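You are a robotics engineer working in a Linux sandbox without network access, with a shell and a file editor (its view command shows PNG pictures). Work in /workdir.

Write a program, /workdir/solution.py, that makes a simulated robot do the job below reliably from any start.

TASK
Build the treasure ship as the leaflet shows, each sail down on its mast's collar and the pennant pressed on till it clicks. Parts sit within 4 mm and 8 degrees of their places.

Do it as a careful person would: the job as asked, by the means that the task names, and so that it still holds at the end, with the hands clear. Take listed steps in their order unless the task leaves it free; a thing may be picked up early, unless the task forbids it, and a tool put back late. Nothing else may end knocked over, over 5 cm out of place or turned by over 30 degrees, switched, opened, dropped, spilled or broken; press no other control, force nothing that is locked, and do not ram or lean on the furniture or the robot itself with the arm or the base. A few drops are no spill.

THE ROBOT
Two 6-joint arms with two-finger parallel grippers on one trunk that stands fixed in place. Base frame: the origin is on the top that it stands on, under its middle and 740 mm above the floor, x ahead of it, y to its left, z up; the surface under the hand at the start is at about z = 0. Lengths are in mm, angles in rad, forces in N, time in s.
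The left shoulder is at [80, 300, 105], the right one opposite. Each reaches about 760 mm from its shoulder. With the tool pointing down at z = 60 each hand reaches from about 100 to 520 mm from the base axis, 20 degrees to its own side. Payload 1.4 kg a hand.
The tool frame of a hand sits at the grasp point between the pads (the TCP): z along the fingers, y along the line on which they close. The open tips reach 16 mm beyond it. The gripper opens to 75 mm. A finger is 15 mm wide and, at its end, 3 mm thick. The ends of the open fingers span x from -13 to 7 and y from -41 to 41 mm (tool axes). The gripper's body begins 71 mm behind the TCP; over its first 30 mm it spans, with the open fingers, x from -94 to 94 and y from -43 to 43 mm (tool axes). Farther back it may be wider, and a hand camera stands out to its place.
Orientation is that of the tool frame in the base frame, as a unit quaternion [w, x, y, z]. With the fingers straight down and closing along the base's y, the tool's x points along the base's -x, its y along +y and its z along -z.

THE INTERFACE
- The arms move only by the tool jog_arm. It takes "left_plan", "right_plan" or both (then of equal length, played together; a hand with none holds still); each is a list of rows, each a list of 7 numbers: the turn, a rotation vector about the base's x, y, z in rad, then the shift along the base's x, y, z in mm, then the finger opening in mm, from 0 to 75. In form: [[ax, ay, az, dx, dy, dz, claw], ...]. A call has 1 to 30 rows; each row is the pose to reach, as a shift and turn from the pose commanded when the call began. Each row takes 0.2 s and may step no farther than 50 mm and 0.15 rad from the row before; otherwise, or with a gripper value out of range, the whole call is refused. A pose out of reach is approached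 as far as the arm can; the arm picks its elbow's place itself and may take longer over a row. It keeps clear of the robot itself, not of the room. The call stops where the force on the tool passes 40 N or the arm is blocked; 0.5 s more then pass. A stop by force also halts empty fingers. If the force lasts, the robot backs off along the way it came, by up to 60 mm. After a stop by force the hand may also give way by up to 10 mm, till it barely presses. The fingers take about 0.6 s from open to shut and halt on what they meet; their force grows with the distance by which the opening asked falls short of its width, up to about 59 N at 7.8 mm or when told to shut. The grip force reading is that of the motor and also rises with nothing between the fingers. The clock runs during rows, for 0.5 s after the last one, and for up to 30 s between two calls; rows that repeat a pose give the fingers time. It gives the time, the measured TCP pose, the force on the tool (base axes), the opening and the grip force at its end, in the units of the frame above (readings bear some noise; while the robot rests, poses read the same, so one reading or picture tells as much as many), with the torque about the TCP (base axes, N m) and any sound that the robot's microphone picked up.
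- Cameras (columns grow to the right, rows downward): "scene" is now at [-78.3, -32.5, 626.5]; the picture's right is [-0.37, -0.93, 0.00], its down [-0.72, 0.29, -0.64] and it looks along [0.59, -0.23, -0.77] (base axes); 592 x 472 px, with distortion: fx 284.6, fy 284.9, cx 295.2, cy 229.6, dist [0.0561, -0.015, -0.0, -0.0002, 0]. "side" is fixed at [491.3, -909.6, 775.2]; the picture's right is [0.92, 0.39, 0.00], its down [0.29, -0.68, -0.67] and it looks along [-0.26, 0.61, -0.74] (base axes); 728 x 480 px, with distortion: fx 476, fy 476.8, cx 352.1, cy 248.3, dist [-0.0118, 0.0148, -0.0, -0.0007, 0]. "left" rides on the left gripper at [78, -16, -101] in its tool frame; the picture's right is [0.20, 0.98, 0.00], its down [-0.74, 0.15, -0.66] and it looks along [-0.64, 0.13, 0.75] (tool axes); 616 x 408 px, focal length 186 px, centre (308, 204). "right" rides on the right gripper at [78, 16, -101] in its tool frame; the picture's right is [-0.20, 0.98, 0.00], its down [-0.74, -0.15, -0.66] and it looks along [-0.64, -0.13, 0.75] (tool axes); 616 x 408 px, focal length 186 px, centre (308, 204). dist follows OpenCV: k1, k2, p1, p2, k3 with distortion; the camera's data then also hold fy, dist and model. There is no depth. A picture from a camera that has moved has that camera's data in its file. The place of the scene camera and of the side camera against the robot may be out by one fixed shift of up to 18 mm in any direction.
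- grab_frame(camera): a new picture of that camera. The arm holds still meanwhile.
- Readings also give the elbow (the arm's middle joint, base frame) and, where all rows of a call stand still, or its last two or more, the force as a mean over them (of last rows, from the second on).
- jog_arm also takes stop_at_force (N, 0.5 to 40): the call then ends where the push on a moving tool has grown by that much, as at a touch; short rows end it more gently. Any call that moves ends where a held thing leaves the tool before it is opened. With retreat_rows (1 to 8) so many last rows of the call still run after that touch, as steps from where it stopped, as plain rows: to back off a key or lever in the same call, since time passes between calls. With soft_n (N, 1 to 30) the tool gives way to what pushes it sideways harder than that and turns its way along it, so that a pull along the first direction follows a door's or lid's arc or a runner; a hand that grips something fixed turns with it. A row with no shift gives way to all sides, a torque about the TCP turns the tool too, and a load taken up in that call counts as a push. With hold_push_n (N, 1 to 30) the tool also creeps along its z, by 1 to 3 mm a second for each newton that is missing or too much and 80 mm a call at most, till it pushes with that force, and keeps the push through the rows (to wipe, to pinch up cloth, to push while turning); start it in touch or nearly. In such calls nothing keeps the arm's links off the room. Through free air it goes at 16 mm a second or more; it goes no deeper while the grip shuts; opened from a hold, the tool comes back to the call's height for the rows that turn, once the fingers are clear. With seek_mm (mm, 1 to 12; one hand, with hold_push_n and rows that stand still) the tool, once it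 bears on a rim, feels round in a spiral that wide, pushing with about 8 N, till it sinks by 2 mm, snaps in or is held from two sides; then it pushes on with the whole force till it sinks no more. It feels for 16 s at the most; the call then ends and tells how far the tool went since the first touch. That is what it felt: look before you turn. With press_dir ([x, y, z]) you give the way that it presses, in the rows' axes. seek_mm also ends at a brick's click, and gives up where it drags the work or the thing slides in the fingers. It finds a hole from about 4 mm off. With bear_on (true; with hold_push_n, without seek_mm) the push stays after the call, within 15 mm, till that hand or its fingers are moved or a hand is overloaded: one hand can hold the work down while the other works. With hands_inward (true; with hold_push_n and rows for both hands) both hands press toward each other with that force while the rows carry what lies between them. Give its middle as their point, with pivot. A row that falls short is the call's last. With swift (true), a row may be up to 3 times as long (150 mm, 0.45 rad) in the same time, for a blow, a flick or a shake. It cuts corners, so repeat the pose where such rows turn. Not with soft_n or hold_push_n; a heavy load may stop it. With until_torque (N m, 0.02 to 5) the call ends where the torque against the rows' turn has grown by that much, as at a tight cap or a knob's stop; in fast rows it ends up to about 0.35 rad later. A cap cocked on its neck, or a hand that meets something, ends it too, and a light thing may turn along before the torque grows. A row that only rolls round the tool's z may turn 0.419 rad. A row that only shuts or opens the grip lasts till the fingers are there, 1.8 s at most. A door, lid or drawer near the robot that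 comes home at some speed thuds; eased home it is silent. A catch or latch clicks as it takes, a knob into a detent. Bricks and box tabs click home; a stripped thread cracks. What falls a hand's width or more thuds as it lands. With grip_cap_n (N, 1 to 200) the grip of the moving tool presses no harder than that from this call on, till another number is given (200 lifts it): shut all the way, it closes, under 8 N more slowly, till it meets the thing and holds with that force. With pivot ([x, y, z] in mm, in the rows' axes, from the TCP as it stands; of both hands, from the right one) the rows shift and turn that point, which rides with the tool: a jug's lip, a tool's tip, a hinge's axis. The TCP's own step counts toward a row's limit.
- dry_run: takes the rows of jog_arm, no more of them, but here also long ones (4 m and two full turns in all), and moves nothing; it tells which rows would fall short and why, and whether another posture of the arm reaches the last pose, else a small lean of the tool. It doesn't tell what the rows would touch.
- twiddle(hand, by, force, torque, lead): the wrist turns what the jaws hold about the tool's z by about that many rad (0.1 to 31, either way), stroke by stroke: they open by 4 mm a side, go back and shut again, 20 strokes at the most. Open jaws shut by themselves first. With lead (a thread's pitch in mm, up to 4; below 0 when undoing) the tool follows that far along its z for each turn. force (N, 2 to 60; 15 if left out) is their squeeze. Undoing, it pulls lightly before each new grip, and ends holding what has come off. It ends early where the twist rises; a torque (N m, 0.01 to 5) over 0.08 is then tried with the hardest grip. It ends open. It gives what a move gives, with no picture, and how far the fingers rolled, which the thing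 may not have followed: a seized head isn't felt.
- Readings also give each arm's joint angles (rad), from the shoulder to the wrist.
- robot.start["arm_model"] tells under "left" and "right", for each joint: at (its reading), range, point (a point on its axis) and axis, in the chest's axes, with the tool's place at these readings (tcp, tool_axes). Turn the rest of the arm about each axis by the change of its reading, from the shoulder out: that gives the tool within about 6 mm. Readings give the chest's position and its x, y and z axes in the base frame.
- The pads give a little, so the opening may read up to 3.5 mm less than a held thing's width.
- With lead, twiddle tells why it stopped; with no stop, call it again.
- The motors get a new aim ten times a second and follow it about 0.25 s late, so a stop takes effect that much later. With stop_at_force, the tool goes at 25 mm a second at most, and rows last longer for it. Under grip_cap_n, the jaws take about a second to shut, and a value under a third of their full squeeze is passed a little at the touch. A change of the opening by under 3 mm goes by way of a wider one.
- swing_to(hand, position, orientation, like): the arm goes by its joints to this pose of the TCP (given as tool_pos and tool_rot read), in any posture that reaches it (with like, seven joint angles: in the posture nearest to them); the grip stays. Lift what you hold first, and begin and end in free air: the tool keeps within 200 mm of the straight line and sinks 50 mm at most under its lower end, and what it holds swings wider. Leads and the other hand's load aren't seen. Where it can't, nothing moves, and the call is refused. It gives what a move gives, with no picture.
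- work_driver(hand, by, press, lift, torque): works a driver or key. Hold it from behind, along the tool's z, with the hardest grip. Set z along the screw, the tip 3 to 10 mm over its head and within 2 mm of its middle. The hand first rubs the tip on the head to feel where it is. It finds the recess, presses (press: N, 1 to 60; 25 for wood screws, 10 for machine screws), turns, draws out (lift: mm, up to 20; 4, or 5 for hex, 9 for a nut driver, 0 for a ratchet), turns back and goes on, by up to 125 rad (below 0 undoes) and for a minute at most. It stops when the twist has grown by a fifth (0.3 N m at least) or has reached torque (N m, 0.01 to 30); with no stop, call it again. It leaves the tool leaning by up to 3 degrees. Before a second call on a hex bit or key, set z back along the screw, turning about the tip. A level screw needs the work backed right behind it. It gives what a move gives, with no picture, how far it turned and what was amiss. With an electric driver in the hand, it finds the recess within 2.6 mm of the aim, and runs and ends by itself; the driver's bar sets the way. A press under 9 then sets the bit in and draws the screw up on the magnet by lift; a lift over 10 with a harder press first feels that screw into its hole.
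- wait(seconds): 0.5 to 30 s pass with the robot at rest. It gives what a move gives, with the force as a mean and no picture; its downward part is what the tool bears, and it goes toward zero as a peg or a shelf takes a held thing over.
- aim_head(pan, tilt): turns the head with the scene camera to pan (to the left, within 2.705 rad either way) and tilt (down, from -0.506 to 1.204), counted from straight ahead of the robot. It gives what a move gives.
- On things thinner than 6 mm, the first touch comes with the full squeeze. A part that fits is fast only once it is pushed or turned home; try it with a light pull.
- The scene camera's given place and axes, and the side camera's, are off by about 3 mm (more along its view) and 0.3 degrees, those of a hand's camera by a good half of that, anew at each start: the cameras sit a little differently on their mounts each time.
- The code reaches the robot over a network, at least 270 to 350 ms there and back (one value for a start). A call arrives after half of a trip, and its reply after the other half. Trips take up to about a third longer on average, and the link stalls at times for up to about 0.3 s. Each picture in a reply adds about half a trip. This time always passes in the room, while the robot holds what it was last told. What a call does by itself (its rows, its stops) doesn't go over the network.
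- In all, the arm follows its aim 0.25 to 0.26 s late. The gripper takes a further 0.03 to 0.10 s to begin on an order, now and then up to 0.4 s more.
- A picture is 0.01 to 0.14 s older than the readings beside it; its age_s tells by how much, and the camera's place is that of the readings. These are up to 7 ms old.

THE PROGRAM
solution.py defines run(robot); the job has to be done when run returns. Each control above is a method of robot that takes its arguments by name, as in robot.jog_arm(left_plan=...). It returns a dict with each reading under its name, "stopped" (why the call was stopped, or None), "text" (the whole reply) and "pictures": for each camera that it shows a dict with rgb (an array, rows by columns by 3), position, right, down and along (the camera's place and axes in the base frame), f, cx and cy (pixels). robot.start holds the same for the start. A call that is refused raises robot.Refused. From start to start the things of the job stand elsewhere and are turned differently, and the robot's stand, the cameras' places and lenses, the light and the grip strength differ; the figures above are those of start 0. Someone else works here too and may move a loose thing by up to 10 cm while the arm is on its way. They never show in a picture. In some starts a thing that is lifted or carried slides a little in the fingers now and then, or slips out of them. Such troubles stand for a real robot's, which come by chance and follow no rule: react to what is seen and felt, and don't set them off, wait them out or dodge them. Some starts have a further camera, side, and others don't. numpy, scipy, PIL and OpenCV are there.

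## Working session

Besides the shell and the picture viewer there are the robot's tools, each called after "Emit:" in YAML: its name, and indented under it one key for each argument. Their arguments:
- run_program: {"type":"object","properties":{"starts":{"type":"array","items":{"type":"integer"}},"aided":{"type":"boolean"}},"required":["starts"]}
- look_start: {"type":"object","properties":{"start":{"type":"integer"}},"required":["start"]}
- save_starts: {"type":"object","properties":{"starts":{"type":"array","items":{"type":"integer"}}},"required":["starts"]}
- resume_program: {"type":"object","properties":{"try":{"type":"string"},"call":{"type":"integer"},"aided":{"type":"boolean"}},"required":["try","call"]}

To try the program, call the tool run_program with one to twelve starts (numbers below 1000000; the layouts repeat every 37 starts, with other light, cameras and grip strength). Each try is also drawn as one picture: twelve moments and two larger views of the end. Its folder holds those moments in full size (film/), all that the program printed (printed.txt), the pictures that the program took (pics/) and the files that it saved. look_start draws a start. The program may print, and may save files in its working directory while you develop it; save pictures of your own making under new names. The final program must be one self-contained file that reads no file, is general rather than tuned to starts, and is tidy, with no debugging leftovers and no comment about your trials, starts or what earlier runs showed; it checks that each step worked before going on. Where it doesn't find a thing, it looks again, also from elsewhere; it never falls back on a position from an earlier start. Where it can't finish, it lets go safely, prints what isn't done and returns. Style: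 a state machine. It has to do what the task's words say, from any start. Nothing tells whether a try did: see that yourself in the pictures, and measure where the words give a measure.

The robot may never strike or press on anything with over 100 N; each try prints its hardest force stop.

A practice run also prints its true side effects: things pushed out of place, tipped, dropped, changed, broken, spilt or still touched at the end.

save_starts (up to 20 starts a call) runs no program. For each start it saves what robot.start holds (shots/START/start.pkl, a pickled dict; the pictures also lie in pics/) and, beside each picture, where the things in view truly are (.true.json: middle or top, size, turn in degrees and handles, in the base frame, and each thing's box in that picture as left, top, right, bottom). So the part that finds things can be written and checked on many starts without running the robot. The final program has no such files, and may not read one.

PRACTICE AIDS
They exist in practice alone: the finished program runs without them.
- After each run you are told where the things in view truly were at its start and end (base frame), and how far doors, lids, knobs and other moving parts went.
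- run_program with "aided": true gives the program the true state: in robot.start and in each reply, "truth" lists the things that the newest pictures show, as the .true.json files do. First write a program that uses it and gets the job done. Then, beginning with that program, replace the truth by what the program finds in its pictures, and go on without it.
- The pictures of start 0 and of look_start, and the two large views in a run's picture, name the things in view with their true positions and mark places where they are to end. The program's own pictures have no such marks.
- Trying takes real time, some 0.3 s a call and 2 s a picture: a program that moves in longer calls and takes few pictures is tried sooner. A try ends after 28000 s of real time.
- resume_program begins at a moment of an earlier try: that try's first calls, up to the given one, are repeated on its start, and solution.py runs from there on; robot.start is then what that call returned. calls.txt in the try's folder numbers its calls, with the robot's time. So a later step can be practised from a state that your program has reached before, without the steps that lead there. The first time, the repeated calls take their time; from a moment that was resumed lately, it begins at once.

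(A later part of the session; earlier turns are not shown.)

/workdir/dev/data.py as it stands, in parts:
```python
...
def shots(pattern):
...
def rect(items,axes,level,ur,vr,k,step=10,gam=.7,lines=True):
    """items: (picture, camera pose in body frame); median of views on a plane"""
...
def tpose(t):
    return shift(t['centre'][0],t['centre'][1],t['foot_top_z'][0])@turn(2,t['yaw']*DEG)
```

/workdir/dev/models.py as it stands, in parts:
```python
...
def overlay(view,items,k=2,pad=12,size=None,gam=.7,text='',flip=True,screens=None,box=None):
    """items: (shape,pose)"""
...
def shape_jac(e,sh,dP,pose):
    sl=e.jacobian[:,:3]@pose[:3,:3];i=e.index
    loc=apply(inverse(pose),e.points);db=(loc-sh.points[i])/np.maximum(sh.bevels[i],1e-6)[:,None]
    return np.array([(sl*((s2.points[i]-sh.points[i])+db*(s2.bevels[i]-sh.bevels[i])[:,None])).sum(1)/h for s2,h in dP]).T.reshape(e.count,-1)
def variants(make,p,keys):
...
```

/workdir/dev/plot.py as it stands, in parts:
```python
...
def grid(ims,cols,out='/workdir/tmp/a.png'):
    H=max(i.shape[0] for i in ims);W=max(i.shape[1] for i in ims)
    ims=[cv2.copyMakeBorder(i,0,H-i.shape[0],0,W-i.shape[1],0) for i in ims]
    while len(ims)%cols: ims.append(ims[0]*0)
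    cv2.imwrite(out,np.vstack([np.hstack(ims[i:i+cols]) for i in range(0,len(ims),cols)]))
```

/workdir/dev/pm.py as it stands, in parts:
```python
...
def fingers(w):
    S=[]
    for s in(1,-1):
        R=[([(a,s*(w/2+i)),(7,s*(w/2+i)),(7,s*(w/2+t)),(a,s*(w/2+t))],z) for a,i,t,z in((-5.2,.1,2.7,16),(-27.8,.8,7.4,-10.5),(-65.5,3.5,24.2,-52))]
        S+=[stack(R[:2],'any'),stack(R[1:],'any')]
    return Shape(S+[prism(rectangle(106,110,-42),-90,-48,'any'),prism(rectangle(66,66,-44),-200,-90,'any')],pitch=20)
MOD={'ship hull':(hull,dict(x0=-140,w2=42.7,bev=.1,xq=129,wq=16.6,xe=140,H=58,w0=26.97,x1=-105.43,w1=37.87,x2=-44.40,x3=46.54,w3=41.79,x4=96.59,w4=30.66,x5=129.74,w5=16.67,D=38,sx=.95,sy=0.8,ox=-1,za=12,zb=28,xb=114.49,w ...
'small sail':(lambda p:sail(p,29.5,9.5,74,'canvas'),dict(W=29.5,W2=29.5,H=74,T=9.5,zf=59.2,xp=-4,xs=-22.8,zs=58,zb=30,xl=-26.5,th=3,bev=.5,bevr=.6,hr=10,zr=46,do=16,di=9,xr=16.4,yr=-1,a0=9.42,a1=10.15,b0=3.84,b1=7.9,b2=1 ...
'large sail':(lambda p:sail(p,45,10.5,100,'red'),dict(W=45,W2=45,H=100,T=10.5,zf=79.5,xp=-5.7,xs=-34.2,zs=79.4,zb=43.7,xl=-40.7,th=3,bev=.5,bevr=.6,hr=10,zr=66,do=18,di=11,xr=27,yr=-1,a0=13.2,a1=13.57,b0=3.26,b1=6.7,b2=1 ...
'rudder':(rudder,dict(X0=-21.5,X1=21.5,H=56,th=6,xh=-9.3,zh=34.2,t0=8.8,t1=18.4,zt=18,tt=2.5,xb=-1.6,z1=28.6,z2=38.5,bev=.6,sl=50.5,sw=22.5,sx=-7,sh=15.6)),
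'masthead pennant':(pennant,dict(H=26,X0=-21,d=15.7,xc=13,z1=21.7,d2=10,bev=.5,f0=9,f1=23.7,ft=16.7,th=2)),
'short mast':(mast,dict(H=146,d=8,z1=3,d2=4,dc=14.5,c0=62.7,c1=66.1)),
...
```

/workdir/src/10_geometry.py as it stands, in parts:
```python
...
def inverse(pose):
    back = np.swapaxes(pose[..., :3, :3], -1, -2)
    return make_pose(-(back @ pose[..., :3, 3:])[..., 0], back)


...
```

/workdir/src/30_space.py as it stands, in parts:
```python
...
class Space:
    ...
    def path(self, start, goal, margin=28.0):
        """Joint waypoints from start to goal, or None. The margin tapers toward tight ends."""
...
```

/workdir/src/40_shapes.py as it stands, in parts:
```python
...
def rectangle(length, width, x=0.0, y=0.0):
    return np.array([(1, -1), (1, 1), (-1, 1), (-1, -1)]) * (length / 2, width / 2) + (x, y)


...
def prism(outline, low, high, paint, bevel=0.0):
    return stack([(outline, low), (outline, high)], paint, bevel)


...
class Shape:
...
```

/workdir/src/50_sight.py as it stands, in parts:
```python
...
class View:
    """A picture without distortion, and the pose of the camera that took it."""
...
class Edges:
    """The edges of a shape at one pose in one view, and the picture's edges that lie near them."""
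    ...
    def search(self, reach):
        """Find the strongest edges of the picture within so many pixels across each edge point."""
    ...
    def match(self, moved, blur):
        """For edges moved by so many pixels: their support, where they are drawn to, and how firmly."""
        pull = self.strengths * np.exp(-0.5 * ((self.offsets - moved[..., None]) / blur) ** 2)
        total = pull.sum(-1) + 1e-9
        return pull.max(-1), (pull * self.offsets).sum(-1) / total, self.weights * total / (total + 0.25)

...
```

```bash
cd /workdir; cat > tmp/tray.py <<'E'
import sys; sys.path.insert(0,'/workdir/dev')
from pm import *
P,O=pickle.load(open('tmp/bund.pkl','rb'))
ims=[]
for nm,what in(('ship rigging tray',('large sail','tall mast','pennant')),('ship cargo tray',('rudder',))):
    L=[o for o in O if o['what'] in what and any(t['name']==nm for t in o['truth'])]
    t=[t for t in L[0]['truth'] if t['name']==nm][0];print(t)
    for o in L[1::5][:4 if 'rig' in nm else 2]:
        t=[t for t in o['truth'] if t['name']==nm][0]
        v=View(o['p']);v.pose=o['C2'];a,b=t['size'][:2]
        S=[prism(rectangle(a,b),0,8,'felt')]+[prism(rectangle(a,6,0,s*(b/2-3)),0,12,'wood') for s in(1,-1)]+[prism(rectangle(6,b,s*(a/2-3)),0,12,'wood') for s in(1,-1)]
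        S+=[prism(rectangle(180,30,0,85),8,26,'wood')] if 'rig' in nm else []
        ims.append(overlay(v,[(Shape(S,pitch=5),tpose(t))],1,0,box=[(0,0),(616,330)]))
grid(ims,2)
print([t for s in shots('010*')[:3] for t in s['truth'] if 'leaf' in t['name']][:1])
E
python tmp/tray.py
```

```text
{'name': 'ship rigging tray', 'centre': [325.0, -285.0, 13.0], 'size': [250.0, 260.0, 26.0], 'yaw': -90.0, 'tilt': 0, 'foot_top_z': [0.0, 26.0]}
{'name': 'ship cargo tray', 'centre': [325.0, 325.0, 12.0], 'size': [250.0, 260.0, 24.0], 'yaw': -90.0, 'tilt': 0, 'foot_top_z': [0.0, 24.0]}
[{'name': 'treasure ship leaflet', 'centre': [600.0, 26.0, 133.0], 'size': [420.0, 193.0, 265.0], 'yaw': -90.0, 'tilt': 0, 'foot_top_z': [0.0, 265.0]}]
```

View /workdir/tmp/a.png

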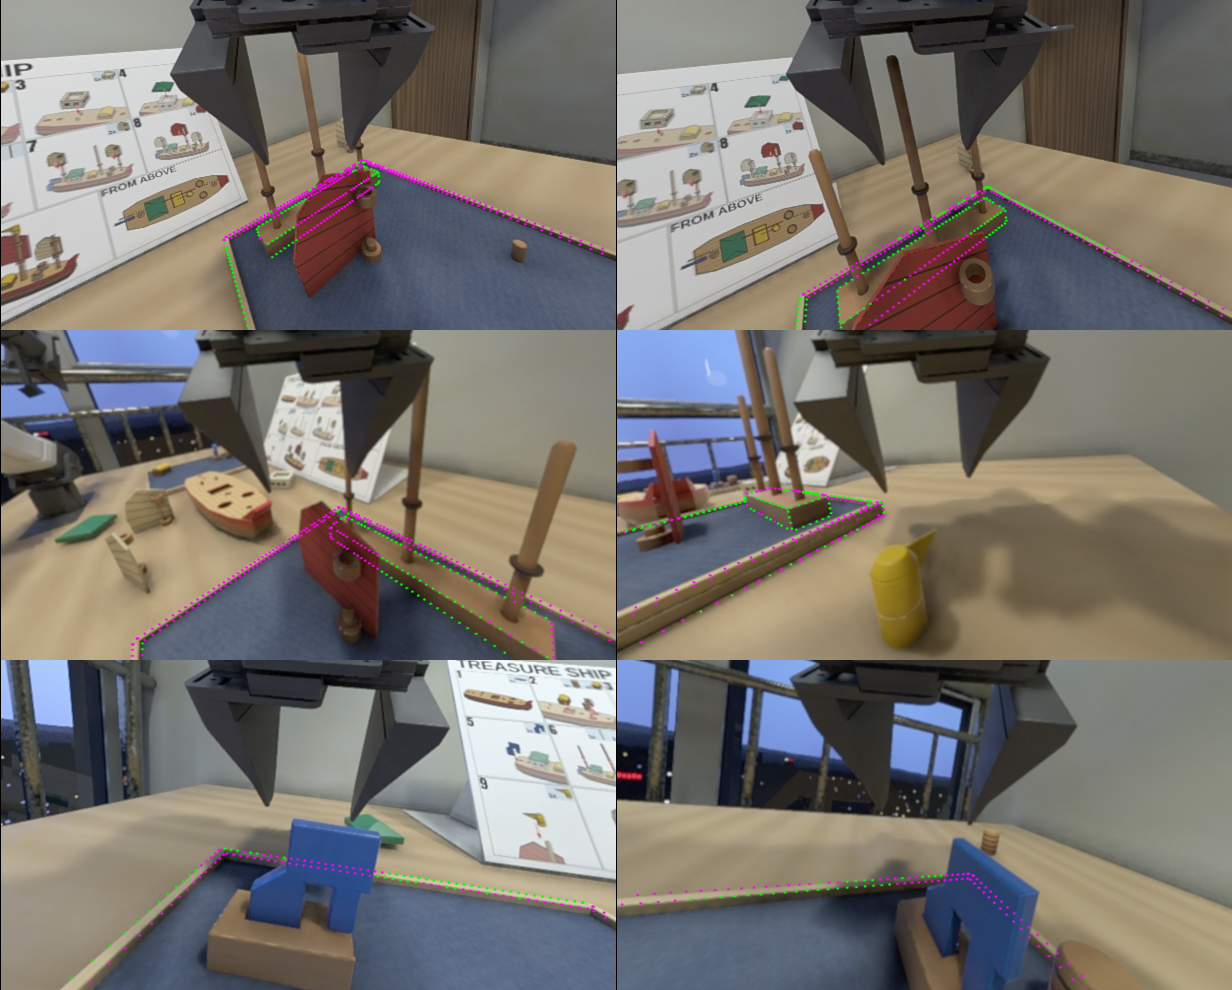

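```bash
cd /workdir; cat > tmp/tray2.py <<'E'
import sys; sys.path.insert(0,'/workdir/dev')
from pm import *
P,O=pickle.load(open('tmp/bund.pkl','rb'));F=fingers(75);SH={k:MOD[k][0](P[k]) for k in P}
def tray(p):
    a,b,w=250,260,p['w']
    S=[prism(rectangle(a-1,b-1),0.5,8,'felt')]+[prism(rectangle(a,w,0,s*(b-w)/2),0,p['h'],'deck') for s in(1,-1)]+[prism(rectangle(w,b-.2,s*(a-w-.2)/2),0.1,p['h']-.1,'deck') for s in(1,-1)]
    S+=[prism(rectangle(p['rl'],p['rw'],p['rx'],p['ry']),8,p['rh'],'wood')]
    return Shape(S,pitch=5)
def leaf(p):
    r=lambda y,z:[(-p['W'],y,z),(p['W'],y,z),(p['W'],y+3,z-2),(-p['W'],y+3,z-2)]
    return Shape([Solid(np.array([r(p['y0'],p['z0']),r(p['y1'],p['z1'])]),['any']*2,0)],pitch=5)
def fit(nm,make,p):
    L=[]
    for o in O[::2]:
        t=[t for t in o['truth'] if nm in t['name']]
        if t:
            v=View(o['p']);v.pose=o['C2'];L.append((v,tpose(t[0]),[(F,o['tool'])]+[(SH[k[0]],T) for k,T in o['pose'].items()]))
    for it in range(7):
        sh,dP=variants(make,p,list(p));A=np.eye(len(p))/4;b=0;blur=max(.8,3*.7**it)
        for v,T,scr in L:
            e=Edges(v,sh,T,scr)
            if e.count<30: continue
            e.search(7);_,aim,w=e.match(np.zeros(e.count),blur);w=w*e.worth;J=shape_jac(e,sh,dP,T);A+=J.T*w@J;b=b+J.T*w@aim
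        for k,d in zip(list(p),np.linalg.solve(A,b)): p[k]+=1.5*d
    print(nm,','.join('%s=%.1f'%i for i in p.items()))
fit('rigging',tray,dict(w=6,h=14,rl=180,rw=30,rx=0,ry=85,rh=26))
fit('cargo',tray,dict(w=6,h=14,rl=50,rw=22,rx=-65,ry=70,rh=24))
fit('leaflet',leaf,dict(W=210,y0=-96,z0=4,y1=90,z1=265))
L=[o for o in O if o['what'] in('large sail','tall mast','pennant','small sail') and o['cam']=='right']
it=[(o['p'],inverse(tpose([t for t in o['truth'] if 'rigg' in t['name']][0]))@o['C2']) for o in L]
grid([rect(it,(0,1),z,(-130,130),(-130,30),2,20) for z in(8,22)],2)
E
python tmp/tray2.py
```

```text
rigging w=4.9,h=13.6,rl=180.0,rw=29.9,rx=0.1,ry=85.2,rh=25.8
cargo w=5.4,h=13.0,rl=49.4,rw=22.0,rx=-65.1,ry=70.0,rh=23.0
leaflet W=210.7,y0=-97.1,z0=6.3,y1=87.5,z1=269.5
```

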